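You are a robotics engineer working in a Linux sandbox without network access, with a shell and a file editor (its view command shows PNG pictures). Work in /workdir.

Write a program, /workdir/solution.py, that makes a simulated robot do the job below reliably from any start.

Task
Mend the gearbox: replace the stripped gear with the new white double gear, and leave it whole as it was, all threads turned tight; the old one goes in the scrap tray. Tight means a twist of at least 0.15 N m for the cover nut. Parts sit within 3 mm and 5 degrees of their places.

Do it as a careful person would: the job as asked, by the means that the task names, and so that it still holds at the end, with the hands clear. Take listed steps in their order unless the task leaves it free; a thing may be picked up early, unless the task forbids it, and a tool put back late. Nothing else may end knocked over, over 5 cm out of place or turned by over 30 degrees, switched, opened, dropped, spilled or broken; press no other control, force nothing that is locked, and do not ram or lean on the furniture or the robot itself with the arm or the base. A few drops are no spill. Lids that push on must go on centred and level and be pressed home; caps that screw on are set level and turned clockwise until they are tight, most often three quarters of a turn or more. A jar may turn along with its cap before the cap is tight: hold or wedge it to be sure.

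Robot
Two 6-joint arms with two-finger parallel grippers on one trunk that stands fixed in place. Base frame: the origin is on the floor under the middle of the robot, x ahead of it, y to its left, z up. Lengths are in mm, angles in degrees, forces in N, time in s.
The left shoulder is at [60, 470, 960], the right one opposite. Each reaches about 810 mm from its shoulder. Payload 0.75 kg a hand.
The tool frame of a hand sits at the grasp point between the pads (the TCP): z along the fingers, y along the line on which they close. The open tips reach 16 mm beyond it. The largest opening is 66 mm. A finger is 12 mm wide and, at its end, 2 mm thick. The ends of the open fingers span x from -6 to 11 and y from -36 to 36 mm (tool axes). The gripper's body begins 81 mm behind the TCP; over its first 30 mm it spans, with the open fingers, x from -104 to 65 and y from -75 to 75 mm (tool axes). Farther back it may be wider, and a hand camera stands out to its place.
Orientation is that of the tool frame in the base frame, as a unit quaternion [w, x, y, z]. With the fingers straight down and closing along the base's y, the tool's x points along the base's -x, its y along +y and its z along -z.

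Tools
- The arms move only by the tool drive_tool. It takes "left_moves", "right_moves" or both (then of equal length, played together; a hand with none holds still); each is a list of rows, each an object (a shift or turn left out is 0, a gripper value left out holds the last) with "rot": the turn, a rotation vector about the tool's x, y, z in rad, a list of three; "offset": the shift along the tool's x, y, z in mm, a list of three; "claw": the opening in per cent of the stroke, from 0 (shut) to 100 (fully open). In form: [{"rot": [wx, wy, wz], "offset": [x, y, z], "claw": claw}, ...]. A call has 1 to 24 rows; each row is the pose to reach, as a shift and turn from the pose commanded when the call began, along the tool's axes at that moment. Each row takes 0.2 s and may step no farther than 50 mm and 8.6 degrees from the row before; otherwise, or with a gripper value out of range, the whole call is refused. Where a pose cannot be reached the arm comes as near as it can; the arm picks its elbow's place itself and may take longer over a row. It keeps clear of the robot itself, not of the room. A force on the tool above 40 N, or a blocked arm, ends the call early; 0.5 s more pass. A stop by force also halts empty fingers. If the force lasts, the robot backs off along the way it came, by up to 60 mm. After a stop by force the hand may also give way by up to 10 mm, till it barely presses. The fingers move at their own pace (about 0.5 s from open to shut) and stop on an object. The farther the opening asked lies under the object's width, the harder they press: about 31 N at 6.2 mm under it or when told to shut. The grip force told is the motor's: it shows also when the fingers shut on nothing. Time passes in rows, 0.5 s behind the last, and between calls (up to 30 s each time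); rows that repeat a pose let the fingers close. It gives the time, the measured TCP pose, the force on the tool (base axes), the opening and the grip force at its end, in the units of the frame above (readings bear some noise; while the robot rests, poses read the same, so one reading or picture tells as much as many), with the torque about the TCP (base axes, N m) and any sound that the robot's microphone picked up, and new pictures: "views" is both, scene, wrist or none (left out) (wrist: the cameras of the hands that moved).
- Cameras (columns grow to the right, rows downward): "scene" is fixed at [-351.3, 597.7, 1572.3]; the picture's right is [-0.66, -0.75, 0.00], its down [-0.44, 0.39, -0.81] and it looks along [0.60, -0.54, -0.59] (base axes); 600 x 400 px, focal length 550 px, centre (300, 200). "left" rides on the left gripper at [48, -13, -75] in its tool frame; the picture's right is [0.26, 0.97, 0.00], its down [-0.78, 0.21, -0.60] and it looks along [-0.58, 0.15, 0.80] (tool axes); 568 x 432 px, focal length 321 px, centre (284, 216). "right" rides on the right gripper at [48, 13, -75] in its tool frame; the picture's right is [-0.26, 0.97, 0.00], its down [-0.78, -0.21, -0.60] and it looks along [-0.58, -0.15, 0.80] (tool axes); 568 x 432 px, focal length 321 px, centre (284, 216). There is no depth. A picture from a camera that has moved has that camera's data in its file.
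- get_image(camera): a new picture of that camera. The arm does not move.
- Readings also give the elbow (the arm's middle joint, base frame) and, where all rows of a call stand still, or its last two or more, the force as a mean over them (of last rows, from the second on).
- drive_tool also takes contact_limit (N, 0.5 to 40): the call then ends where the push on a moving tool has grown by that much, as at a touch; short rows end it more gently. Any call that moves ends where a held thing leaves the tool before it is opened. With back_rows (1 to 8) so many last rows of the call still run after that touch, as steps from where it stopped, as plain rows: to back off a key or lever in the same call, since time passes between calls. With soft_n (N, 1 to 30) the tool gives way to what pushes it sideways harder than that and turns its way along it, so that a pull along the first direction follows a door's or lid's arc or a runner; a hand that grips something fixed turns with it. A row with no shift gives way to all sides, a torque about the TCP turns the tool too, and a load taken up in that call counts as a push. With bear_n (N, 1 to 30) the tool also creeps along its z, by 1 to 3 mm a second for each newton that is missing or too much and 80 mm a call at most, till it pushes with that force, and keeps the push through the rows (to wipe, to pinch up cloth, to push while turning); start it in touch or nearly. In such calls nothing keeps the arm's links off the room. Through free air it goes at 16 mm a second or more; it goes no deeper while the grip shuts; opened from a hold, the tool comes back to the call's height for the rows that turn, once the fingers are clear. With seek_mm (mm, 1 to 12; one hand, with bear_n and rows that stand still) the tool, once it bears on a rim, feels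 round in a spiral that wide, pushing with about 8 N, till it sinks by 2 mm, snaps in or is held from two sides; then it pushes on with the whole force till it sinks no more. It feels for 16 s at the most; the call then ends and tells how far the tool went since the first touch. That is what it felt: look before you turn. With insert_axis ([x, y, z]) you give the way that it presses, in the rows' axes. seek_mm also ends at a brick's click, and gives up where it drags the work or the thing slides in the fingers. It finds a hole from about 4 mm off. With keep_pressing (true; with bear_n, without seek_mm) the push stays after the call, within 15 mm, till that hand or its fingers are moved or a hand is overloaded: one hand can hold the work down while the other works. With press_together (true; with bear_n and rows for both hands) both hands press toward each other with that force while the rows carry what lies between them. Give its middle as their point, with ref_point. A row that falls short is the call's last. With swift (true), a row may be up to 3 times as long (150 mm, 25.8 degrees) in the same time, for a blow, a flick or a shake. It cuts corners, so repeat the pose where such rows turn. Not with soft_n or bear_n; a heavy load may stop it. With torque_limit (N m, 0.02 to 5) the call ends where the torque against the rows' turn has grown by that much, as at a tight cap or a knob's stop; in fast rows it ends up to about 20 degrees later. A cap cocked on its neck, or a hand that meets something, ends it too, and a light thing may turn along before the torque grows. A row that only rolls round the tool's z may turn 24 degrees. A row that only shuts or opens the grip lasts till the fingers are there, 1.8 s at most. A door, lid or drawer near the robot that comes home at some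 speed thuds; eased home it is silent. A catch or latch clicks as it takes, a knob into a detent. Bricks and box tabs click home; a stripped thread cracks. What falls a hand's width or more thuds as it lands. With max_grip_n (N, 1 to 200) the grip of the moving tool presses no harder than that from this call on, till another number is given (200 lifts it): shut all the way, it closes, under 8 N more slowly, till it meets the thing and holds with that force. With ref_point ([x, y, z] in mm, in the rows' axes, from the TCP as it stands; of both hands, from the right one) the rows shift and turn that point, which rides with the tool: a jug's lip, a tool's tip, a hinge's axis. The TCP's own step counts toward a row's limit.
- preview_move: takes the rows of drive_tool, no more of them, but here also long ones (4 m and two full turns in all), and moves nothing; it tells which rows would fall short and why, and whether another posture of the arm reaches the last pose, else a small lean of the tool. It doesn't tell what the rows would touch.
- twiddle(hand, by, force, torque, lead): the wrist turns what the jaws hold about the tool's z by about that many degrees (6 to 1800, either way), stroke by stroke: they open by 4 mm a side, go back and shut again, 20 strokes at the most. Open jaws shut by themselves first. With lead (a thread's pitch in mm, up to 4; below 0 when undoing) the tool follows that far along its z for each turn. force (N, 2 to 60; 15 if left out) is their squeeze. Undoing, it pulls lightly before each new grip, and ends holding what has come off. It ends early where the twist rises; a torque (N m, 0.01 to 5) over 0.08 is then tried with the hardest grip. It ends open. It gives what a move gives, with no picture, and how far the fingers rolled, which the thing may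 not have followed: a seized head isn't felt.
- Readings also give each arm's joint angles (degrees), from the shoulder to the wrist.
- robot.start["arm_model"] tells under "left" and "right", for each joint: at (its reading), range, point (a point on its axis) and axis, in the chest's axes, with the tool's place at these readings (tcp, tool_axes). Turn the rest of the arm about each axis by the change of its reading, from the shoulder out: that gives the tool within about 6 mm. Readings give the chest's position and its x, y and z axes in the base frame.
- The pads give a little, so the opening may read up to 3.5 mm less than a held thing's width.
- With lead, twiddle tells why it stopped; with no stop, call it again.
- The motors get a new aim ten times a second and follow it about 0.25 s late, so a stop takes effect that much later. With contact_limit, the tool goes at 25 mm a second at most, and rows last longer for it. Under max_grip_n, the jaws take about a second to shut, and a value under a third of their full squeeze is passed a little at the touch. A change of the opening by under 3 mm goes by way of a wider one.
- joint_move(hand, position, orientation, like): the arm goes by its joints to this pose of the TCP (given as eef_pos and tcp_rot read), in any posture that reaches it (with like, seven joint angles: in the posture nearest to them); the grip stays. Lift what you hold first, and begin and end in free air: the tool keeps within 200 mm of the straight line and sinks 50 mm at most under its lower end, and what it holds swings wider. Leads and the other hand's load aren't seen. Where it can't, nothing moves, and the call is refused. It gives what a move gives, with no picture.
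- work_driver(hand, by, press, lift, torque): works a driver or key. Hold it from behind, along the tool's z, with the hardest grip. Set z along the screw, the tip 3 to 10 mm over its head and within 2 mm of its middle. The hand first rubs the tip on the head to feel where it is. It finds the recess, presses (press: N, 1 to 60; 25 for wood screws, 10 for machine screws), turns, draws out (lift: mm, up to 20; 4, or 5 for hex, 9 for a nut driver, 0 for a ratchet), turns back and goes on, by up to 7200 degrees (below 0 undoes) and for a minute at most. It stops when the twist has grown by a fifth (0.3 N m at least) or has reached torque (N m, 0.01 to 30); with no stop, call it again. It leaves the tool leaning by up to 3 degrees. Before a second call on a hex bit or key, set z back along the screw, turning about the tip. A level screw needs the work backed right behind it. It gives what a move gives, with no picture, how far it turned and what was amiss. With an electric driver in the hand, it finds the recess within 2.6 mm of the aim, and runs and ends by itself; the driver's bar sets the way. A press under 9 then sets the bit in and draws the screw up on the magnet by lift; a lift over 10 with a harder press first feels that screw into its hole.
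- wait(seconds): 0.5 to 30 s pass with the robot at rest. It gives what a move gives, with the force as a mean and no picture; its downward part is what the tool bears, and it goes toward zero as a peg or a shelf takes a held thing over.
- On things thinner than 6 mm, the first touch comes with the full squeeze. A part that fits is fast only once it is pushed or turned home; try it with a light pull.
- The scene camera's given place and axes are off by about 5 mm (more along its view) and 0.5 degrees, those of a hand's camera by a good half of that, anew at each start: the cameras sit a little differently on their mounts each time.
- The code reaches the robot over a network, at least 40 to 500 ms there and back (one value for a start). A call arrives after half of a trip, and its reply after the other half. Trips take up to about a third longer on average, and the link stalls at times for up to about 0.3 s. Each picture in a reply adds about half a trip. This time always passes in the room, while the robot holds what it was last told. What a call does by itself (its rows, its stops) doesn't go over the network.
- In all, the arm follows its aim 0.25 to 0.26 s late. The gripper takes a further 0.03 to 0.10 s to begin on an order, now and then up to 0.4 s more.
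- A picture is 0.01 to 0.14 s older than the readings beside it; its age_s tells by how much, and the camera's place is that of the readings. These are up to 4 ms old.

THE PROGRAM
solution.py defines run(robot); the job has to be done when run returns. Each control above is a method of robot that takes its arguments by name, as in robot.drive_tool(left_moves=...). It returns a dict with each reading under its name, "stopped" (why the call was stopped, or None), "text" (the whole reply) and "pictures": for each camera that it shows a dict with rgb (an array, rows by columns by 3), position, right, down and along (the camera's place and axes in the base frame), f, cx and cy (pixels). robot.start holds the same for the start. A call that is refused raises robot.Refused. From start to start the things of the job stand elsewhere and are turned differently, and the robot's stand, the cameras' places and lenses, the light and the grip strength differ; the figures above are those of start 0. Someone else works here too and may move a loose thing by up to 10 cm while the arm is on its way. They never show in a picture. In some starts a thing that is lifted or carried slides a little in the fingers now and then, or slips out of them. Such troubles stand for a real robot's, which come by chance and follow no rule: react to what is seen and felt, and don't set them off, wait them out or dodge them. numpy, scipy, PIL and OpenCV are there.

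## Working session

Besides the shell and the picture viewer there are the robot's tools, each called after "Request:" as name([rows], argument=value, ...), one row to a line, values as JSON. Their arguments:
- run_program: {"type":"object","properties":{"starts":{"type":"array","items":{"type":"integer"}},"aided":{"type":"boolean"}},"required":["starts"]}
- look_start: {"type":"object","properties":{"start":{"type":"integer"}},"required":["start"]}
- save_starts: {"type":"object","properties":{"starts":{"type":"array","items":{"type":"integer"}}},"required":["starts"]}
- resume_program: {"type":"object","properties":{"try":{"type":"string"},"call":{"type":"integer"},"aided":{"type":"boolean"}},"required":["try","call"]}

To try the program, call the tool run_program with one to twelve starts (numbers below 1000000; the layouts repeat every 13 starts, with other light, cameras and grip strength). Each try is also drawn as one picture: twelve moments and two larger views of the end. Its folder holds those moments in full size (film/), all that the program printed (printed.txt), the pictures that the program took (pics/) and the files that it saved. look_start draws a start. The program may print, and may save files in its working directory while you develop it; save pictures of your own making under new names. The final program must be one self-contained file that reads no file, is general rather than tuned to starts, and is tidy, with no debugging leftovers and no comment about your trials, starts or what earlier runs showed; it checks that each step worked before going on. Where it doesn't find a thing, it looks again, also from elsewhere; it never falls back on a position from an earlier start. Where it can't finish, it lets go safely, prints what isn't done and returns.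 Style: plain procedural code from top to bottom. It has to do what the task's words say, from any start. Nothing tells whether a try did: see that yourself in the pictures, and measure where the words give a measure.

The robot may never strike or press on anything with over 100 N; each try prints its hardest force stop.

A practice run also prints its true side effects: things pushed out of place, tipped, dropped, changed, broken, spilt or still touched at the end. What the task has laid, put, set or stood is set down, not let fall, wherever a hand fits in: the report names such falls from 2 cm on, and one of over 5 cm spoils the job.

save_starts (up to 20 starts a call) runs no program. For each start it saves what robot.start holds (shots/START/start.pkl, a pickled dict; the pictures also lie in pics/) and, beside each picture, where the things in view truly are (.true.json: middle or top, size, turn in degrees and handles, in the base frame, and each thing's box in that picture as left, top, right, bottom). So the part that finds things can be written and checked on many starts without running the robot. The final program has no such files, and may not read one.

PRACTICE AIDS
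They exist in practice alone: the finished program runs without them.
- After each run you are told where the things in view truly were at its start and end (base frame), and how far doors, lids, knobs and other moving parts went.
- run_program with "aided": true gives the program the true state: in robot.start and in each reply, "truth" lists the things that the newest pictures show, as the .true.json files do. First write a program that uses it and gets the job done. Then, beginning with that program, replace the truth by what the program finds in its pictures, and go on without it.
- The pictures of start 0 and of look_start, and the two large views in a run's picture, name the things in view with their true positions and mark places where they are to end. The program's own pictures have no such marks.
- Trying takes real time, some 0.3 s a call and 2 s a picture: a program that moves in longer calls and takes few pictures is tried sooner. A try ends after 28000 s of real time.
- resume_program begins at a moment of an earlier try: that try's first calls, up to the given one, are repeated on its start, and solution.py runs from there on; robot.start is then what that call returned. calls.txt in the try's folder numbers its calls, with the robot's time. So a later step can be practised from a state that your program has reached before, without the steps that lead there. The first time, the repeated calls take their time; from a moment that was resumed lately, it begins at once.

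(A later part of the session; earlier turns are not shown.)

```bash
cd /workdir; cat dev/mk.sh dev/tr.sh dev/st.sh dev/starts.py; grep -c "trace" solution.py; python -c "import ast;ast.parse(open('solution.py').read())"
```

```text
#!/bin/sh
cd /workdir; cat dev/core.py dev/models.py dev/find.py dev/motion.py dev/see.py dev/job.py "$@" > solution.py; python -m py_compile solution.py && echo built; python -m pyflakes solution.py 2>/dev/null
#!/bin/sh
# tr.sh run from to : compact trace
sed -n "$2,$3p" /workdir/runs/$1/trace.txt | sed -e 's/  */ /g' -e 's/\[ /[/g' -e 's/ \]/]/g' -e "s/ (the readings are from after the stop)//" -e "s/the commanded pose is now the measured one//" -e "s/'//g" | sed -e "s/,* *\[*stops so far[^]]*\]//" | cut -c1-${4:-230}
#!/bin/sh
# st.sh run : short trace
grep -v 'nudge<\|relax<\|lower<\|lift<lower\|sink<\|<lambda>' /workdir/runs/$1/trace.txt | sed -e 's/  */ /g' -e 's/off \[[^]]*\]//' -e "s/truth frame.*\(gear [0-9]* [-0-9]* [0-9]* y[-0-9]* t[0-9]*\); cover.*/truth \1/" | grep -v '#[0-9]* gearbox' | cut -c1-${2:-170}
import re,glob,sys
for f in sorted(sum((glob.glob(f'/workdir/runs/{p}*/trace.txt') for p in sys.argv[1:]),[])):
    L=open(f).read().split('\n')
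    for i,l in enumerate(L):
        if re.search(r' (poise<start_thread|start_thread<put_on)',l):
            out=[]
            for m in L[i:i+14]:
                if 'holds_fast' in m or '!!!' in m: break
                g=re.search(r'grip \[ *(\S+) +(\S+) +(\S+) *\] rel \[ *(\S+) +(\S+) +(\S+) *\]',m)
                if g: out.append('(grip %s %s rel %s)'%(g[1],g[3],g[6])); continue
                g=re.search(r' (\w+)<\w+ \[ *\S+ +\S+ +(\S+) *\] off.*F \[.*, (\S+)\] (\S+) w (\S+) (\S+) roll (\S+)',m)
                if g: out.append('%s z%s F%s q%s w%s r%d'%(g[1][:3],g[2],g[3],g[4],g[5],float(g[7]))); gf=g[6]
            print(f.split('/')[-2][9:],'G'+gf,' | '.join(out[1:]))
1
```

Request:
run_program(starts=[91,92,93,94,95,96,97,98,99,100,101,102], aided=true)

```text
start 91: the program ran to its end; ended at 743 s after 543 calls; force stops 0; side effects: none; picture: runs/028_start91/film.png
truly, at the start (base frame, mm): gearbox frame middle [447.0, 52.0, 769.0], turned -106.0 degrees; pinion middle [459.0, 95.0, 772.0], turned -106.0 degrees; white double gear middle [389.0, -131.0, 737.0], turned 9.0 degrees; blue gear middle [439.0, 22.0, 789.0], turned -106.0 degrees; gearbox cover middle [447.0, 52.0, 806.0], turned -106.0 degrees; cover nut middle [468.0, 125.0, 817.0], turned -106.0 degrees; cover nut middle [427.0, -21.0, 817.0], turned -106.0 degrees; stripped gear middle [450.0, 58.0, 783.0], turned -106.0 degrees; scrap tray top [472.0, 219.0, 724.0], turned -92.0 degrees; scrap tray middle [472.0, 219.0, 734.0], turned -92.0 degrees; test probe middle [604.0, 240.0, 726.0], turned -90.0 degrees; printed wheel middle [622.0, 348.0, 760.0], turned to 0.0 degrees (shut 0.0, open 360.0); insulated screwdriver middle [594.0, -133.0, 726.0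], turned 180.0 degrees; long link middle [647.0, 30.0, 728.0], turned -82.0 degrees; short link middle [639.0, -141.0, 728.0], turned -110.0 degrees; red meter lead middle [690.0, 85.0, 726.0]
truly, at the end (base frame, mm): gearbox frame middle [438.0, 40.0, 769.0], turned -108.0 degrees; pinion middle [452.0, 82.0, 772.0], turned -152.0 degrees; white double gear middle [440.0, 46.0, 783.0], turned 8.0 degrees; blue gear middle [428.0, 10.0, 789.0], turned -79.0 degrees; gearbox cover middle [438.0, 41.0, 806.0], turned -109.0 degrees; cover nut middle [462.0, 112.0, 817.0], turned -113.0 degrees; cover nut middle [414.0, -32.0, 817.0], turned 151.0 degrees; stripped gear middle [467.0, 224.0, 741.0], turned -85.0 degrees; scrap tray top [472.0, 219.0, 724.0], turned -92.0 degrees; scrap tray middle [472.0, 219.0, 734.0], turned -92.0 degrees
truly, parts that move: printed wheel turns from 0 (shut) to 360 (open) degrees: 0 at the start, 0 to 0 on the way, 0 at the end; speed knob turns from 0 (shut) to 270 (open) degrees: 0 at the start, 0 to 0 on the way, 0 at the end; direction switch turns from -25 (shut) to 25 (open) degrees: -0 at the start, -0 to -0 on the way, -0 at the end; space bar slides from 0 (shut) to 2 (open) mm: -0 at the start, -0 to -0 on the way, -0 at the end; test button slides from 0 (shut) to 2 (open) mm: -0 at the start, -0 to -0 on the way, -0 at the end; meter dial turns from 0 (shut) to 270 (open) degrees: 0 at the start, 0 to 0 on the way, 0 at the end

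start 92: the program ran to its end; ended at 858 s after 484 calls; force stops 0; side effects: none; picture: runs/028_start92/film.png
truly, at the start (base frame, mm): gearbox frame middle [338.0, 27.0, 769.0], turned -68.0 degrees; pinion middle [321.0, 68.0, 772.0], turned -68.0 degrees; white double gear middle [353.0, -154.0, 737.0], turned -25.0 degrees; blue gear middle [350.0, -3.0, 789.0], turned -68.0 degrees; gearbox cover middle [338.0, 27.0, 806.0], turned -68.0 degrees; cover nut middle [309.0, 97.0, 817.0], turned -68.0 degrees; cover nut middle [366.0, -44.0, 817.0], turned -68.0 degrees; stripped gear middle [336.0, 33.0, 783.0], turned -68.0 degrees; scrap tray top [402.0, 241.0, 724.0], turned -83.0 degrees; scrap tray middle [402.0, 241.0, 734.0], turned -83.0 degrees; test probe middle [504.0, 240.0, 726.0], turned -90.0 degrees; printed wheel middle [522.0, 348.0, 760.0], turned to 0.0 degrees (shut 0.0, open 360.0); insulated screwdriver middle [494.0, -133.0, 726.0], turned 180.0 degrees; USB cable middle [612.0, 271.0, 735.0]; short link middle [539.0, -141.0, 728.0], turned -110.0 degrees; long link middle [547.0, 30.0, 728.0], turned -82.0 degrees
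truly, at the end (base frame, mm): gearbox frame middle [333.0, 24.0, 769.0], turned -76.0 degrees; pinion middle [322.0, 66.0, 772.0], turned -73.0 degrees; white double gear middle [332.0, 30.0, 783.0], turned -64.0 degrees; blue gear middle [341.0, -7.0, 789.0], turned -122.0 degrees; gearbox cover middle [334.0, 24.0, 806.0], turned -76.0 degrees; cover nut middle [314.0, 97.0, 817.0], turned -63.0 degrees; cover nut middle [352.0, -50.0, 817.0], turned -146.0 degrees; stripped gear middle [400.0, 244.0, 741.0], turned -46.0 degrees; scrap tray top [402.0, 241.0, 724.0], turned -83.0 degrees; scrap tray middle [402.0, 241.0, 734.0], turned -83.0 degrees; printed wheel middle [522.0, 348.0, 760.0], turned to 0.0 degrees (shut 0.0, open 360.0); motor test rig middle [522.0, 420.0, 751.0], turned -90.0 degrees; circuit board middle [520.0, -290.0, 726.0], turned -85.0 degrees; test probe middle [504.0, 240.0, 726.0], turned -90.0 degrees; black meter lead middle [590.0, 440.0, 732.0]; cross screwdriver middle [630.0, -330.0, 735.0], turned -86.0 degrees
truly, parts that move: printed wheel turns from 0 (shut) to 360 (open) degrees: 0 at the start, 0 to 0 on the way, 0 at the end; speed knob turns from 0 (shut) to 270 (open) degrees: 0 at the start, 0 to 0 on the way, 0 at the end; direction switch turns from -25 (shut) to 25 (open) degrees: -0 at the start, -0 to -0 on the way, -0 at the end

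start 93: the program ran to its end; ended at 734 s after 519 calls; force stops 0; side effects: none; picture: runs/028_start93/film.png
truly, at the start (base frame, mm): gearbox frame middle [440.0, 39.0, 769.0], turned -104.0 degrees; pinion middle [451.0, 82.0, 772.0], turned -104.0 degrees; white double gear middle [397.0, -133.0, 737.0], turned -80.0 degrees; blue gear middle [432.0, 8.0, 789.0], turned -104.0 degrees; gearbox cover middle [440.0, 39.0, 806.0], turned -104.0 degrees; cover nut middle [459.0, 113.0, 817.0], turned -104.0 degrees; cover nut middle [421.0, -34.0, 817.0], turned -104.0 degrees; stripped gear middle [442.0, 45.0, 783.0], turned -104.0 degrees; scrap tray top [490.0, 225.0, 724.0], turned -117.0 degrees; scrap tray middle [490.0, 225.0, 734.0], turned -117.0 degrees; insulated screwdriver middle [594.0, -133.0, 726.0], turned 180.0 degrees; short link middle [639.0, -141.0, 728.0], turned -110.0 degrees; circuit board middle [620.0, -290.0, 726.0], turned -85.0 degrees
truly, at the end (base frame, mm): gearbox frame middle [431.0, 38.0, 769.0], turned -104.0 degrees; pinion middle [442.0, 81.0, 772.0], turned -119.0 degrees; white double gear middle [432.0, 44.0, 783.0], turned -98.0 degrees; blue gear middle [423.0, 7.0, 789.0], turned -67.0 degrees; gearbox cover middle [431.0, 39.0, 806.0], turned -104.0 degrees; cover nut middle [450.0, 112.0, 817.0], turned -118.0 degrees; cover nut middle [412.0, -35.0, 817.0], turned 157.0 degrees; stripped gear middle [491.0, 229.0, 741.0], turned -84.0 degrees; scrap tray top [490.0, 225.0, 724.0], turned -117.0 degrees; scrap tray middle [490.0, 225.0, 734.0], turned -117.0 degrees; printed wheel middle [622.0, 348.0, 760.0], turned to 0.0 degrees (shut 0.0, open 360.0); motor test rig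 middle [622.0, 420.0, 751.0], turned -90.0 degrees
truly, parts that move: speed knob turns from 0 (shut) to 270 (open) degrees: 0 at the start, 0 to 0 on the way, 0 at the end; printed wheel turns from 0 (shut) to 360 (open) degrees: 0 at the start, 0 to 0 on the way, 0 at the end; space bar slides from 0 (shut) to 2 (open) mm: -0 at the start, -0 to -0 on the way, -0 at the end; direction switch turns from -25 (shut) to 25 (open) degrees: -0 at the start, -0 to -0 on the way, -0 at the end; meter dial turns from 0 (shut) to 270 (open) degrees: 0 at the start, 0 to 0 on the way, 0 at the end

start 94: the program ran to its end; ended at 1061 s after 615 calls; force stops 0; side effects: none; picture: runs/028_start94/film.png
truly, at the start (base frame, mm): gearbox frame middle [434.0, -48.0, 769.0], turned -88.0 degrees; pinion middle [432.0, -4.0, 772.0], turned -88.0 degrees; white double gear middle [311.0, -82.0, 737.0], turned -177.0 degrees; blue gear middle [435.0, -80.0, 789.0], turned -88.0 degrees; gearbox cover middle [434.0, -48.0, 806.0], turned -88.0 degrees; cover nut middle [431.0, 28.0, 817.0], turned -88.0 degrees; cover nut middle [436.0, -124.0, 817.0], turned -88.0 degrees; stripped gear middle [435.0, -42.0, 783.0], turned -88.0 degrees; scrap tray top [321.0, 159.0, 724.0], turned -89.0 degrees; scrap tray middle [321.0, 159.0, 734.0], turned -89.0 degrees; test probe middle [504.0, 140.0, 726.0], turned -90.0 degrees; printed wheel middle [522.0, 248.0, 760.0], turned to 0.0 degrees (shut 0.0, open 360.0); insulated screwdriver middle [494.0, -233.0, 726.0], turned 180.0 degrees; short link middle [539.0, -241.0, 728.0], turned -110.0 degrees; long link middle [547.0, -70.0, 728.0], turned -82.0 degrees; USB cable middle [612.0, 171.0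, 735.0]
truly, at the end (base frame, mm): gearbox frame middle [429.0, -44.0, 769.0], turned -85.0 degrees; pinion middle [424.0, 0.0, 772.0], turned -52.0 degrees; white double gear middle [428.0, -38.0, 783.0], turned -170.0 degrees; blue gear middle [432.0, -76.0, 789.0], turned -129.0 degrees; gearbox cover middle [428.0, -44.0, 806.0], turned -85.0 degrees; cover nut middle [421.0, 31.0, 817.0], turned -89.0 degrees; cover nut middle [436.0, -120.0, 817.0], turned -162.0 degrees; stripped gear middle [322.0, 167.0, 741.0], turned -83.0 degrees; scrap tray top [321.0, 159.0, 724.0], turned -89.0 degrees; circuit board middle [520.0, -390.0, 726.0], turned -85.0 degrees; scrap tray middle [321.0, 159.0, 734.0], turned -89.0 degrees; insulated screwdriver middle [494.0, -233.0, 726.0], turned 180.0 degrees; short link middle [539.0, -241.0, 728.0], turned -110.0 degrees; black meter lead middle [590.0, 340.0, 732.0]; cross screwdriver middle [630.0, -430.0, 735.0], turned -86.0 degrees; test probe middle [504.0, 140.0, 726.0], turned -90.0 degrees
truly, parts that move: printed wheel turns from 0 (shut) to 360 (open) degrees: 0 at the start, 0 to 0 on the way, 0 at the end; speed knob turns from 0 (shut) to 270 (open) degrees: 0 at the start, 0 to 0 on the way, 0 at the end; space bar slides from 0 (shut) to 2 (open) mm: -0 at the start, -0 to -0 on the way, -0 at the end; direction switch turns from -25 (shut) to 25 (open) degrees: -0 at the start, -0 to -0 on the way, -0 at the end; enter key slides from 0 (shut) to 2 (open) mm: -0 at the start, -0 to -0 on the way, -0 at the end; meter dial turns from 0 (shut) to 270 (open) degrees: 0 at the start, 0 to 0 on the way, 0 at the end
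Once more: the white gear is not where it was

start 95: the program ran to its end; ended at 600 s after 443 calls; force stops 0; side effects: none; picture: runs/028_start95/film.png
truly, at the start (base frame, mm): gearbox frame middle [313.0, 184.0, 769.0], turned -108.0 degrees; pinion middle [327.0, 225.0, 772.0], turned -108.0 degrees; white double gear middle [291.0, -39.0, 737.0], turned 156.0 degrees; blue gear middle [303.0, 153.0, 789.0], turned -108.0 degrees; gearbox cover middle [313.0, 184.0, 806.0], turned -108.0 degrees; cover nut middle [337.0, 256.0, 817.0], turned -108.0 degrees; cover nut middle [290.0, 111.0, 817.0], turned -108.0 degrees; stripped gear middle [316.0, 189.0, 783.0], turned -108.0 degrees; scrap tray top [342.0, 367.0, 724.0], turned -80.0 degrees; insulated screwdriver middle [444.0, 17.0, 726.0], turned 180.0 degrees; short link middle [489.0, 9.0, 728.0], turned -110.0 degrees; scrap tray middle [342.0, 367.0, 734.0], turned -80.0 degrees; circuit board middle [470.0, -140.0, 726.0], turned -85.0 degrees; test probe middle [454.0, 390.0, 726.0], turned -90.0 degrees; long link middle [497.0, 180.0, 728.0], turned -82.0 degrees; printed wheel middle [472.0, 498.0, 760.0], turned to 0.0 degrees (shut 0.0, open 360.0)
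truly, at the end (base frame, mm): gearbox frame middle [307.0, 188.0, 769.0], turned -111.0 degrees; pinion middle [323.0, 229.0, 772.0], turned -107.0 degrees; white double gear middle [310.0, 194.0, 783.0], turned -155.0 degrees; blue gear middle [296.0, 158.0, 789.0], turned -61.0 degrees; gearbox cover middle [308.0, 188.0, 806.0], turned -111.0 degrees; cover nut middle [334.0, 259.0, 817.0], turned -143.0 degrees; cover nut middle [280.0, 117.0, 817.0], turned -122.0 degrees; stripped gear middle [339.0, 370.0, 741.0], turned -81.0 degrees; scrap tray top [342.0, 367.0, 724.0], turned -80.0 degrees; scrap tray middle [342.0, 367.0, 734.0], turned -80.0 degrees; test probe middle [454.0, 390.0, 726.0], turned -90.0 degrees; printed wheel middle [472.0, 498.0, 760.0], turned to 0.0 degrees (shut 0.0, open 360.0); motor test rig middle [472.0, 570.0, 751.0], turned -90.0 degrees; USB cable middle [563.0, 421.0, 735.0]; long link middle [497.0, 180.0, 728.0], turned -82.0 degrees; iron cord middle [581.0, -359.0, 726.0]
truly, parts that move: printed wheel turns from 0 (shut) to 360 (open) degrees: 0 at the start, 0 to 0 on the way, 0 at the end; spray button slides from 0 (shut) to 6 (open) mm: -0 at the start, -0 to -0 on the way, -0 at the end; speed knob turns from 0 (shut) to 270 (open) degrees: 0 at the start, 0 to 0 on the way, 0 at the end; space bar slides from 0 (shut) to 2 (open) mm: -0 at the start, -0 to -0 on the way, -0 at the end; enter key slides from 0 (shut) to 2 (open) mm: -0 at the start, -0 to -0 on the way, -0 at the end; meter dial turns from 0 (shut) to 270 (open) degrees: 0 at the start, 0 to 0 on the way, 0 at the end; direction switch turns from -25 (shut) to 25 (open) degrees: -0 at the start, -0 to -0 on the way, -0 at the end

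start 96: the program ran to its end; ended at 745 s after 498 calls; force stops 0; side effects: none; picture: runs/028_start96/film.png
truly, at the start (base frame, mm): gearbox frame middle [411.0, 13.0, 769.0], turned -109.0 degrees; pinion middle [425.0, 54.0, 772.0], turned -109.0 degrees; white double gear middle [399.0, -136.0, 737.0], turned -167.0 degrees; blue gear middle [400.0, -18.0, 789.0], turned -109.0 degrees; gearbox cover middle [411.0, 13.0, 806.0], turned -109.0 degrees; cover nut middle [435.0, 84.0, 817.0], turned -109.0 degrees; cover nut middle [386.0, -59.0, 817.0], turned -109.0 degrees; stripped gear middle [414.0, 18.0, 783.0], turned -109.0 degrees; scrap tray top [464.0, 198.0, 724.0], turned -92.0 degrees; scrap tray middle [464.0, 198.0, 734.0], turned -92.0 degrees; printed wheel middle [572.0, 298.0, 760.0], turned to 0.0 degrees (shut 0.0, open 360.0); test probe middle [554.0, 190.0, 726.0], turned -90.0 degrees; insulated screwdriver middle [544.0, -183.0, 726.0], turned 180.0 degrees; motor test rig middle [572.0, 370.0, 751.0], turned -90.0 degrees; short link middle [589.0, -191.0, 728.0], turned -110.0 degrees; USB cable middle [662.0, 221.0, 735.0]
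truly, at the end (base frame, mm): gearbox frame middle [402.0, 12.0, 769.0], turned -106.0 degrees; pinion middle [414.0, 54.0, 772.0], turned -136.0 degrees; white double gear middle [404.0, 18.0, 783.0], turned -176.0 degrees; blue gear middle [393.0, -19.0, 789.0], turned -169.0 degrees; gearbox cover middle [403.0, 12.0, 806.0], turned -106.0 degrees; cover nut middle [423.0, 85.0, 817.0], turned -110.0 degrees; cover nut middle [382.0, -61.0, 817.0], turned 134.0 degrees; stripped gear middle [462.0, 200.0, 741.0], turned -90.0 degrees; scrap tray top [464.0, 198.0, 724.0], turned -92.0 degrees; scrap tray middle [464.0, 198.0, 734.0], turned -92.0 degrees; motor test rig middle [572.0, 370.0, 751.0], turned -90.0 degrees; printed wheel middle [572.0, 298.0, 760.0], turned to 0.0 degrees (shut 0.0, open 360.0); circuit board middle [570.0, -340.0, 726.0], turned -85.0 degrees; test probe middle [554.0, 190.0, 726.0], turned -90.0 degrees; black meter lead middle [640.0, 390.0, 732.0]
truly, parts that move: printed wheel turns from 0 (shut) to 360 (open) degrees: 0 at the start, 0 to 0 on the way, 0 at the end; speed knob turns from 0 (shut) to 270 (open) degrees: 0 at the start, 0 to 0 on the way, 0 at the end; direction switch turns from -25 (shut) to 25 (open) degrees: -0 at the start, -0 to -0 on the way, -0 at the end; space bar slides from 0 (shut) to 2 (open) mm: -0 at the start, -0 to -0 on the way, -0 at the end; enter key slides from 0 (shut) to 2 (open) mm: -0 at the start, -0 to -0 on the way, -0 at the end
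Once more: the left nut is not where it was

start 97: the program ran to its end; ended at 791 s after 485 calls; force stops 0; side effects: none; picture: runs/028_start97/film.png
truly, at the start (base frame, mm): gearbox frame middle [390.0, 20.0, 769.0], turned -84.0 degrees; pinion middle [385.0, 63.0, 772.0], turned -84.0 degrees; white double gear middle [319.0, -145.0, 737.0], turned 126.0 degrees; blue gear middle [393.0, -12.0, 789.0], turned -84.0 degrees; gearbox cover middle [390.0, 20.0, 806.0], turned -84.0 degrees; cover nut middle [381.0, 95.0, 817.0], turned -84.0 degrees; cover nut middle [398.0, -56.0, 817.0], turned -84.0 degrees; stripped gear middle [390.0, 26.0, 783.0], turned -84.0 degrees; scrap tray top [379.0, 215.0, 724.0], turned -77.0 degrees; scrap tray middle [379.0, 215.0, 734.0], turned -77.0 degrees; insulated screwdriver middle [494.0, -133.0, 726.0], turned 180.0 degrees; short link middle [539.0, -141.0, 728.0], turned -110.0 degrees; test probe middle [504.0, 240.0, 726.0], turned -90.0 degrees; circuit board middle [520.0, -290.0, 726.0], turned -85.0 degrees; printed wheel middle [522.0, 348.0, 760.0], turned to 0.0 degrees (shut 0.0, open 360.0); long link middle [547.0, 30.0, 728.0], turned -82.0 degrees
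truly, at the end (base frame, mm): gearbox frame middle [382.0, 17.0, 769.0], turned -88.0 degrees; pinion middle [381.0, 61.0, 772.0], turned -95.0 degrees; white double gear middle [382.0, 23.0, 783.0], turned 109.0 degrees; blue gear middle [384.0, -15.0, 789.0], turned -136.0 degrees; gearbox cover middle [383.0, 18.0, 806.0], turned -88.0 degrees; cover nut middle [379.0, 93.0, 817.0], turned -103.0 degrees; cover nut middle [386.0, -59.0, 817.0], turned 170.0 degrees; stripped gear middle [380.0, 218.0, 741.0], turned -71.0 degrees; scrap tray top [379.0, 215.0, 724.0], turned -77.0 degrees; scrap tray middle [379.0, 215.0, 734.0], turned -77.0 degrees; printed wheel middle [522.0, 348.0, 760.0], turned to 0.0 degrees (shut 0.0, open 360.0); motor test rig middle [522.0, 420.0, 751.0], turned -90.0 degrees; test probe middle [504.0, 240.0, 726.0], turned -90.0 degrees
truly, parts that move: printed wheel turns from 0 (shut) to 360 (open) degrees: 0 at the start, 0 to 0 on the way, 0 at the end; speed knob turns from 0 (shut) to 270 (open) degrees: 0 at the start, 0 to 0 on the way, 0 at the end; space bar slides from 0 (shut) to 2 (open) mm: -0 at the start, -0 to -0 on the way, -0 at the end; direction switch turns from -25 (shut) to 25 (open) degrees: -0 at the start, -0 to -0 on the way, -0 at the end; meter dial turns from 0 (shut) to 270 (open) degrees: 0 at the start, 0 to 0 on the way, 0 at the end

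start 98: the program ran to its end; ended at 731 s after 532 calls; force stops 0; side effects: none; picture: runs/028_start98/film.png
truly, at the start (base frame, mm): gearbox frame middle [465.0, -133.0, 769.0], turned -129.0 degrees; pinion middle [492.0, -99.0, 772.0], turned -129.0 degrees; white double gear middle [325.0, -222.0, 737.0], turned -180.0 degrees; blue gear middle [444.0, -158.0, 789.0], turned -129.0 degrees; gearbox cover middle [465.0, -133.0, 806.0], turned -129.0 degrees; cover nut middle [513.0, -74.0, 817.0], turned -129.0 degrees; cover nut middle [416.0, -192.0, 817.0], turned -129.0 degrees; stripped gear middle [469.0, -129.0, 783.0], turned -129.0 degrees; scrap tray top [583.0, 59.0, 724.0], turned -158.0 degrees; scrap tray middle [583.0, 59.0, 734.0], turned -158.0 degrees; insulated screwdriver middle [432.0, -337.0, 726.0], turned 135.0 degrees; short link middle [458.0, -374.0, 728.0], turned -155.0 degrees; circuit board middle [340.0, -467.0, 726.0], turned -130.0 degrees; long link middle [585.0, -259.0, 728.0], turned -127.0 degrees; test probe middle [703.0, -80.0, 726.0], turned -135.0 degrees
truly, at the end (base frame, mm): gearbox frame middle [450.0, -133.0, 769.0], turned -130.0 degrees; pinion middle [478.0, -99.0, 772.0], turned -146.0 degrees; white double gear middle [453.0, -129.0, 783.0], turned 126.0 degrees; blue gear middle [429.0, -158.0, 789.0], turned 168.0 degrees; gearbox cover middle [450.0, -134.0, 806.0], turned -130.0 degrees; cover nut middle [498.0, -75.0, 817.0], turned 119.0 degrees; cover nut middle [401.0, -192.0, 817.0], turned 115.0 degrees; stripped gear middle [595.0, 68.0, 741.0], turned -108.0 degrees; scrap tray top [583.0, 59.0, 724.0], turned -158.0 degrees; circuit board middle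 [340.0, -467.0, 726.0], turned -130.0 degrees; short link middle [458.0, -374.0, 728.0], turned -155.0 degrees; insulated screwdriver middle [432.0, -337.0, 726.0], turned 135.0 degrees; cross screwdriver middle [389.0, -573.0, 735.0], turned -131.0 degrees; pen middle [389.0, -643.0, 725.0], turned -123.0 degrees; solder dispenser middle [467.0, -629.0, 729.0], turned 145.0 degrees; iron cord middle [264.0, -700.0, 726.0]
truly, parts that move: space bar slides from 0 (shut) to 2 (open) mm: -0 at the start, -0 to -0 on the way, -0 at the end; printed wheel turns from 0 (shut) to 360 (open) degrees: 0 at the start, 0 to 0 on the way, 0 at the end; enter key slides from 0 (shut) to 2 (open) mm: -0 at the start, -0 to -0 on the way, -0 at the end; speed knob turns from 0 (shut) to 270 (open) degrees: 0 at the start, 0 to 0 on the way, 0 at the end; direction switch turns from -25 (shut) to 25 (open) degrees: -0 at the start, -0 to -0 on the way, -0 at the end; meter dial turns from 0 (shut) to 270 (open) degrees: 0 at the start, 0 to 0 on the way, 0 at the end
Once more: the gearbox is not where it was
Once more: the gearbox is not where it was

start 99: the program ran to its end; ended at 849 s after 527 calls; force stops 0; side effects: none; picture: runs/028_start99/film.png
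truly, at the start (base frame, mm): gearbox frame middle [428.0, -34.0, 769.0], turned -72.0 degrees; pinion middle [415.0, 8.0, 772.0], turned -72.0 degrees; white double gear middle [348.0, -195.0, 737.0], turned -46.0 degrees; blue gear middle [438.0, -65.0, 789.0], turned -72.0 degrees; gearbox cover middle [428.0, -34.0, 806.0], turned -72.0 degrees; cover nut middle [405.0, 38.0, 817.0], turned -72.0 degrees; cover nut middle [452.0, -107.0, 817.0], turned -72.0 degrees; stripped gear middle [428.0, -28.0, 783.0], turned -72.0 degrees; scrap tray top [403.0, 216.0, 724.0], turned -94.0 degrees; scrap tray middle [403.0, 216.0, 734.0], turned -94.0 degrees; test probe middle [554.0, 190.0, 726.0], turned -90.0 degrees; printed wheel middle [572.0, 298.0, 760.0], turned to 0.0 degrees (shut 0.0, open 360.0); long link middle [597.0, -20.0, 728.0], turned -82.0 degrees; red meter lead middle [640.0, 35.0, 726.0]; USB cable middle [662.0, 221.0, 735.0]; insulated screwdriver middle [544.0, -183.0, 726.0], turned 180.0 degrees
truly, at the end (base frame, mm): gearbox frame middle [417.0, -16.0, 769.0], turned -76.0 degrees; pinion middle [406.0, 26.0, 772.0], turned -91.0 degrees; white double gear middle [416.0, -10.0, 783.0], turned -55.0 degrees; blue gear middle [425.0, -47.0, 789.0], turned -84.0 degrees; gearbox cover middle [417.0, -16.0, 806.0], turned -76.0 degrees; cover nut middle [399.0, 57.0, 817.0], turned -73.0 degrees; cover nut middle [436.0, -90.0, 817.0], turned -149.0 degrees; stripped gear middle [414.0, 211.0, 741.0], turned -54.0 degrees; scrap tray middle [403.0, 216.0, 734.0], turned -94.0 degrees; speed knob middle [559.0, 432.0, 752.0], turned to 0.0 degrees (shut 0.0, open 270.0); motor test rig middle [572.0, 370.0, 751.0], turned -90.0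 degrees; printed wheel middle [572.0, 298.0, 760.0], turned to 0.0 degrees (shut 0.0, open 360.0); circuit board middle [570.0, -340.0, 726.0], turned -85.0 degrees; motor return lead middle [598.0, 534.0, 726.0]; test probe middle [554.0, 190.0, 726.0], turned -90.0 degrees; USB plug middle [648.0, 352.0, 752.0], turned -96.0 degrees
truly, parts that move: printed wheel turns from 0 (shut) to 360 (open) degrees: 0 at the start, 0 to 0 on the way, 0 at the end; speed knob turns from 0 (shut) to 270 (open) degrees: 0 at the start, 0 to 0 on the way, 0 at the end; space bar slides from 0 (shut) to 2 (open) mm: -0 at the start, -0 to -0 on the way, -0 at the end; direction switch turns from -25 (shut) to 25 (open) degrees: -0 at the start, -0 to -0 on the way, -0 at the end

start 100: the program ran to its end; ended at 982 s after 592 calls; force stops 0; side effects: none; picture: runs/028_start100/film.png
truly, at the start (base frame, mm): gearbox frame middle [391.0, 83.0, 769.0], turned -85.0 degrees; pinion middle [387.0, 127.0, 772.0], turned -85.0 degrees; white double gear middle [502.0, -66.0, 737.0], turned 22.0 degrees; blue gear middle [393.0, 51.0, 789.0], turned -85.0 degrees; gearbox cover middle [391.0, 83.0, 806.0], turned -85.0 degrees; cover nut middle [385.0, 159.0, 817.0], turned -85.0 degrees; cover nut middle [397.0, 7.0, 817.0], turned -85.0 degrees; stripped gear middle [391.0, 89.0, 783.0], turned -85.0 degrees; scrap tray top [518.0, 169.0, 724.0], turned 176.0 degrees; scrap tray middle [518.0, 169.0, 734.0], turned 176.0 degrees; printed wheel middle [622.0, 348.0, 760.0], turned to 0.0 degrees (shut 0.0, open 360.0); test probe middle [604.0, 240.0, 726.0], turned -90.0 degrees; motor test rig middle [622.0, 420.0, 751.0], turned -90.0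 degrees; speed knob middle [609.0, 482.0, 752.0], turned to 0.0 degrees (shut 0.0, open 270.0)
truly, at the end (base frame, mm): gearbox frame middle [386.0, 84.0, 769.0], turned -85.0 degrees; pinion middle [382.0, 128.0, 772.0], turned -124.0 degrees; white double gear middle [386.0, 90.0, 783.0], turned 58.0 degrees; blue gear middle [389.0, 52.0, 789.0], turned -39.0 degrees; gearbox cover middle [386.0, 85.0, 806.0], turned -85.0 degrees; cover nut middle [380.0, 160.0, 817.0], turned -93.0 degrees; cover nut middle [393.0, 8.0, 817.0], turned -80.0 degrees; stripped gear middle [513.0, 170.0, 741.0], turned -74.0 degrees; scrap tray top [518.0, 169.0, 724.0], turned 176.0 degrees; scrap tray middle [518.0, 169.0, 734.0], turned 176.0 degrees
truly, parts that move: printed wheel turns from 0 (shut) to 360 (open) degrees: 0 at the start, 0 to 0 on the way, 0 at the end; speed knob turns from 0 (shut) to 270 (open) degrees: 0 at the start, 0 to 0 on the way, 0 at the end; direction switch turns from -25 (shut) to 25 (open) degrees: -0 at the start, -0 to -0 on the way, -0 at the end
Once more: the cover slipped out of the hand

start 101: the program ran to its end; ended at 758 s after 530 calls; force stops 0; side effects: none; picture: runs/028_start101/film.png
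truly, at the start (base frame, mm): gearbox frame middle [428.0, -7.0, 769.0], turned -57.0 degrees; pinion middle [404.0, 30.0, 772.0], turned -57.0 degrees; white double gear middle [402.0, -180.0, 737.0], turned 54.0 degrees; blue gear middle [445.0, -34.0, 789.0], turned -57.0 degrees; gearbox cover middle [428.0, -7.0, 806.0], turned -57.0 degrees; cover nut middle [387.0, 57.0, 817.0], turned -57.0 degrees; cover nut middle [469.0, -71.0, 817.0], turned -57.0 degrees; stripped gear middle [426.0, -2.0, 783.0], turned -57.0 degrees; scrap tray top [403.0, 199.0, 724.0], turned -111.0 degrees; scrap tray middle [403.0, 199.0, 734.0], turned -111.0 degrees; insulated screwdriver middle [544.0, -183.0, 726.0], turned 180.0 degrees; short link middle [589.0, -191.0, 728.0], turned -110.0 degrees; long link middle [597.0, -20.0, 728.0], turned -82.0 degrees; circuit board middle [570.0, -340.0, 726.0], turned -85.0 degrees; test probe middle [554.0, 190.0, 726.0], turned -90.0 degrees
truly, at the end (base frame, mm): gearbox frame middle [424.0, 12.0, 769.0], turned -60.0 degrees; pinion middle [402.0, 50.0, 772.0], turned -40.0 degrees; white double gear middle [421.0, 17.0, 783.0], turned 26.0 degrees; blue gear middle [440.0, -16.0, 789.0], turned -72.0 degrees; gearbox cover middle [424.0, 12.0, 806.0], turned -60.0 degrees; cover nut middle [386.0, 78.0, 817.0], turned -29.0 degrees; cover nut middle [462.0, -54.0, 817.0], turned -129.0 degrees; stripped gear middle [401.0, 206.0, 741.0], turned -43.0 degrees; scrap tray top [403.0, 199.0, 724.0], turned -111.0 degrees; scrap tray middle [403.0, 199.0, 734.0], turned -111.0 degrees; speed knob middle [559.0, 432.0, 752.0], turned to 0.0 degrees (shut 0.0, open 270.0); printed wheel middle [572.0, 298.0, 760.0],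 turned to 0.0 degrees (shut 0.0, open 360.0); motor test rig middle [572.0, 370.0, 751.0], turned -90.0 degrees; circuit board middle [570.0, -340.0, 726.0], turned -85.0 degrees; test probe middle [554.0, 190.0, 726.0], turned -90.0 degrees
truly, parts that move: printed wheel turns from 0 (shut) to 360 (open) degrees: 0 at the start, 0 to 0 on the way, 0 at the end; speed knob turns from 0 (shut) to 270 (open) degrees: 0 at the start, 0 to 0 on the way, 0 at the end; space bar slides from 0 (shut) to 2 (open) mm: -0 at the start, -0 to -0 on the way, -0 at the end; direction switch turns from -25 (shut) to 25 (open) degrees: -0 at the start, -0 to -0 on the way, -0 at the end

start 102: the program ran to its end; ended at 922 s after 614 calls; force stops 0; side effects: none; picture: runs/028_start102/film.png
truly, at the start (base frame, mm): gearbox frame middle [439.0, -57.0, 769.0], turned -120.0 degrees; pinion middle [462.0, -19.0, 772.0], turned -120.0 degrees; white double gear middle [574.0, -123.0, 737.0], turned 71.0 degrees; blue gear middle [423.0, -84.0, 789.0], turned -120.0 degrees; gearbox cover middle [439.0, -57.0, 806.0], turned -120.0 degrees; cover nut middle [478.0, 9.0, 817.0], turned -120.0 degrees; cover nut middle [401.0, -122.0, 817.0], turned -120.0 degrees; stripped gear middle [443.0, -52.0, 783.0], turned -120.0 degrees; scrap tray top [591.0, 72.0, 724.0], turned -144.0 degrees; insulated screwdriver middle [468.0, -301.0, 726.0], turned 135.0 degrees; short link middle [493.0, -339.0, 728.0], turned -155.0 degrees; circuit board middle [375.0, -431.0, 726.0], turned -130.0 degrees; scrap tray middle [591.0, 72.0, 734.0], turned -144.0 degrees; long link middle [620.0, -224.0, 728.0], turned -127.0 degrees
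truly, at the end (base frame, mm): gearbox frame middle [435.0, -54.0, 769.0], turned -121.0 degrees; pinion middle [458.0, -16.0, 772.0], turned 179.0 degrees; white double gear middle [438.0, -49.0, 783.0], turned 43.0 degrees; blue gear middle [419.0, -81.0, 789.0], turned 177.0 degrees; gearbox cover middle [435.0, -54.0, 806.0], turned -121.0 degrees; cover nut middle [474.0, 11.0, 817.0], turned 128.0 degrees; cover nut middle [396.0, -119.0, 817.0], turned 129.0 degrees; stripped gear middle [590.0, 78.0, 741.0], turned -93.0 degrees; scrap tray top [591.0, 72.0, 724.0], turned -144.0 degrees; circuit board middle [375.0, -431.0, 726.0], turned -130.0 degrees; cross screwdriver middle [424.0, -537.0, 735.0], turned -131.0 degrees; short link middle [493.0, -339.0, 728.0], turned -155.0 degrees; insulated screwdriver middle [468.0, -301.0, 726.0], turned 135.0 degrees; pen middle [424.0, -608.0, 725.0], turned -123.0 degrees; iron cord middle [299.0, -665.0, 726.0]; solder dispenser middle [502.0, -594.0, 729.0], turned 145.0 degrees
truly, parts that move: printed wheel turns from 0 (shut) to 360 (open) degrees: 0 at the start, 0 to 0 on the way, 0 at the end; space bar slides from 0 (shut) to 2 (open) mm: -0 at the start, -0 to -0 on the way, -0 at the end; enter key slides from 0 (shut) to 2 (open) mm: -0 at the start, -0 to -0 on the way, -0 at the end; speed knob turns from 0 (shut) to 270 (open) degrees: 0 at the start, 0 to 0 on the way, 0 at the end
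Once more: the blue gear does not come to stand on the table
Once more: the fingers are not round the right nut
```

```bash
cd /workdir; cp solution.py dev/solution028.py; python dev/starts.py 028 | cut -c1-260; grep -n '!!!!!' runs/028_start*/trace.txt | cut -c1-200
```

```text
100 G21.9 pre z836.5 F11.6 q-0.04 w20.5 r-55 | (grip 2.8 19.5 rel 7.9) | cen z836.3 F-1.4 q0.0 w20.5 r-55 | nud z836.3 F-1.8 q-0.06 w20.5 r-55 | cen z836.4 F-2.1 q-0.03 w20.5 r-55 | poi z834.7 F1.1 q-0.02 w20.8 r-55 | pre z834.2 F8.1 q-0.02 w20.5 r-56 | pre z8
100 G21.9 
100 G22.9 pre z836.6 F12.4 q0.0 w20.5 r-35 | (grip 2.3 21.7 rel 5.5) | pre z836.7 F9.5 q0.02 w20.5 r-35 | sta z833.3 F11.0 q0.04 w21.4 r113
100 G22.9 
101 G33.1 pre z832.1 F8.6 q-0.02 w20.4 r15 | (grip 3.5 17.7 rel 6.8) | pre z832.1 F7.9 q0.05 w20.4 r15 | sta z832.2 F3.0 q-0.34 w20.4 r11 | sta z831.2 F2.0 q0.03 w20.4 r160
101 G33.1 sta z831.2 F2.0 q0.03 w20.4 r160
101 G33.1 
101 G32.7 pre z835.9 F10.9 q0.0 w20.4 r-60 | (grip 3. 18. rel 6.2) | cen z835.9 F0.2 q-0.01 w20.4 r-60 | nud z836. F-2.5 q0.05 w20.4 r-60 | cen z836.2 F-3.1 q-0.02 w20.4 r-60 | poi z833.8 F2.1 q0.03 w20.4 r-60 | pre z833. F9.4 q-0.02 w20.4 r-59 | pre z833. F9.
101 G32.7 
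102 G32.7 pre z833.2 F12.3 q0.03 w20.8 r59 | (grip 3. 18.2 rel 5.2) | pre z833.3 F8.6 q0.01 w20.8 r59 | sta z833.1 F7.6 q-0.37 w20.5 r13 | sta z831.9 F12.9 q0.03 w20.5 r158
102 G32.7 sta z831.9 F12.9 q0.03 w20.5 r158
102 G32.7 
102 G33.0 pre z833.2 F7.4 q0.0 w20.5 r59 | (grip 4.6 18.7 rel 6.9) | pre z833.2 F5.7 q0.02 w20.5 r59 | sta z832.2 F7.0 q-0.24 w20.2 r11 | sta z831.4 F11.0 q0.11 w19.8 r158
102 G33.0 sta z831.4 F11.0 q0.11 w19.8 r158
102 G33.0 
91 G32.7 pre z832.8 F10.5 q0.02 w20.3 r60 | (grip 2.8 18.3 rel 6.) | pre z832.9 F9.4 q-0.01 w20.3 r60 | sta z829.5 F10.7 q-0.19 w20.7 r11 | sta z827.7 F11.4 q0.07 w20.7 r158
91 G32.7 sta z827.7 F11.4 q0.07 w20.7 r158
91 G32.7 
91 G33.0 pre z834. F12.0 q-0.03 w20.3 r-28 | (grip 4.4 18.7 rel 5.8) | pre z834. F9.8 q-0.01 w20.3 r-28 | sta z831.4 F4.4 q0.04 w20.7 r124
91 G33.0 
92 G21.5 pre z835.8 F6.1 q-0.01 w20.6 r35 | (grip 3.2 19. rel 6.7) | pre z835.8 F4.3 q0.01 w20.6 r35 | sta z834. F4.2 q-0.1 w20.9 r11 | sta z832.6 F11.9 q0.07 w20.7 r157
92 G21.5 sta z832.6 F11.9 q0.07 w20.7 r157
92 G21.5 
92 G20.9 pre z833.2 F14.6 q-0.01 w20.6 r-57 | (grip 2.4 18.2 rel 1.8) | pre z833.1 F11.4 q-0.06 w20.6 r-57 | sta z831.5 F14.9 q0.05 w20.6 r85
92 G20.9 
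93 G33.2 pre z839.4 F10.4 q0.03 w20.3 r57 | (grip 3.7 21.3 rel 6.2) | pre z839.5 F7.3 q0.0 w20.3 r57 | sta z838. F11.1 q-0.25 w21.1 r13 | sta z835.5 F9.9 q0.09 w20.8 r157
93 G33.2 sta z835.5 F9.9 q0.09 w20.8 r157
93 G33.2 
93 G33.4 pre z834.8 F9.2 q0.0 w20.3 r-26 | (grip 2.7 19.2 rel 5.8) | pre z834.8 F7.8 q-0.01 w20.3 r-26 | sta z833.1 F5.5 q0.01 w20.6 r127
93 G33.4 
94 G32.8 pre z833.5 F8.7 q-0.07 w20.5 r44 | (grip 4.6 18.7 rel 7.1) | pre z833.5 F6.0 q0.0 w20.5 r44 | sta z833.4 F2.0 q-0.39 w20.5 r11 | sta z832.1 F1.3 q-0.02 w20.7 r162
94 G32.8 sta z832.1 F1.3 q-0.02 w20.7 r162
94 G32.8 
94 G33.3 pre z836.2 F11.9 q-0.03 w20.5 r-50 | (grip 5.1 19. rel 7.6) | pre z836. F4.7 q0.04 w20.3 r-50 | pre z836. F4.8 q0.06 w20.3 r-50 | sta z834.9 F4.6 q0.01 w20.3 r99
94 G33.3 
95 G23.3 pre z832.1 F6.0 q-0.03 w20.7 r-38 | (grip 3.5 17.3 rel 5.4) | pre z832.1 F3.7 q-0.01 w20.7 r-38 | sta z831. F5.1 q0.02 w20.7 r113
95 G23.3 
95 G23.1 pre z832.3 F8.6 q-0.03 w20.7 r-16 | (grip 1.8 17.6 rel 5.5) | pre z832.4 F5.7 q-0.03 w20.7 r-16 | sta z831.5 F4.2 q0.08 w20.7 r137
95 G23.1 
96 G29.0 pre z832.7 F8.6 q0.0 w20.3 r61 | (grip 3.9 17.9 rel 5.5) | pre z832.8 F7.3 q0.0 w20.3 r61 | sta z832.5 F6.8 q-0.13 w20.9 r11 | sta z832. F5.6 q0.08 w20.9 r159
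96 G29.0 sta z832. F5.6 q0.08 w20.9 r159
96 G29.0 
96 G28.7 pre z835.3 F8.4 q-0.03 w20.9 r-24 | (grip 4.6 18.7 rel 8.2) | pre z834. F4.2 q0.05 w20.6 r-24 | pre z833.9 F3.4 q0.03 w20.6 r-24 | sta z833.8 F10.7 q0.07 w20.6 r123
96 G28.7 
97 G32.9 pre z834.6 F8.9 q0.02 w20.4 r48 | (grip 1.9 20.3 rel 6.5) | pre z834.6 F7.9 q0.04 w20.4 r48 | sta z833.7 F3.6 q-0.38 w20.7 r11 | sta z832.8 F1.9 q0.06 w20.5 r160
97 G32.9 sta z832.8 F1.9 q0.06 w20.5 r160
97 G32.9 
97 G33.2 pre z834.2 F8.4 q0.0 w20.4 r-49 | (grip 3.2 18.5 rel 6.) | pre z834.2 F8.2 q-0.01 w20.4 r-49 | sta z833.4 F14.5 q0.08 w20.4 r98
97 G33.2 
98 G32.5 pre z834.2 F7.2 q0.02 w20.5 r62 | (grip 2. 20.2 rel 5.2) | pre z834.2 F6.6 q0.02 w20.5 r62 | sta z832.7 F6.5 q-0.24 w20.8 r12 | sta z831.8 F10.7 q0.1 w20.8 r156
98 G32.5 sta z831.8 F10.7 q0.1 w20.8 r156
98 G32.5 
98 G33.0 pre z838.1 F6.3 q0.0 w20.5 r60 | (grip 4. 21.9 rel 7.8) | cen z839.2 F-3.8 q-0.02 w20.5 r60 | nud z840.1 F-2.5 q-0.03 w20.5 r60 | cen z840.5 F-2.3 q-0.02 w20.5 r60 | poi z838.2 F-0.4 q-0.02 w20.5 r60 | pre z835.4 F3.3 q0.03 w20.5 r61 | pre z835.4 F3.5
98 G33.0 sta z834.6 F3.5 q0.04 w20.8 r159
98 G33.0 
99 G32.6 pre z834. F11.9 q0.02 w20.4 r19 | (grip 4.6 20. rel 6.1) | pre z834. F8.1 q0.01 w20.4 r18 | sta z834.1 F2.1 q-0.42 w20.6 r11 | sta z832.4 F1.9 q0.03 w20.6 r163
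99 G32.6 sta z832.4 F1.9 q0.03 w20.6 r163
99 G32.6 
99 G33.1 pre z834.4 F11.5 q-0.04 w20.4 r-57 | (grip 1.5 17.4 rel 5.8) | pre z834.5 F6.9 q0.01 w20.4 r-57 | sta z831.4 F7.7 q0.06 w20.5 r86
99 G33.1 
runs/028_start100/trace.txt:347:!!!!! Once more: the cover slipped out of the hand ['co 0.16', 'co 0.19']
runs/028_start102/trace.txt:223:!!!!! Once more: the blue gear does not come to stand on the table ['bl 0.75']
runs/028_start102/trace.txt:508:!!!!! Once more: the fingers are not round the right nut []
runs/028_start94/trace.txt:281:!!!!! Once more: the white gear is not where it was []
runs/028_start96/trace.txt:444:!!!!! Once more: the left nut is not where it was []
runs/028_start98/trace.txt:38:!!!!! Once more: the gearbox is not where it was []
runs/028_start98/trace.txt:271:!!!!! Once more: the gearbox is not where it was []
```

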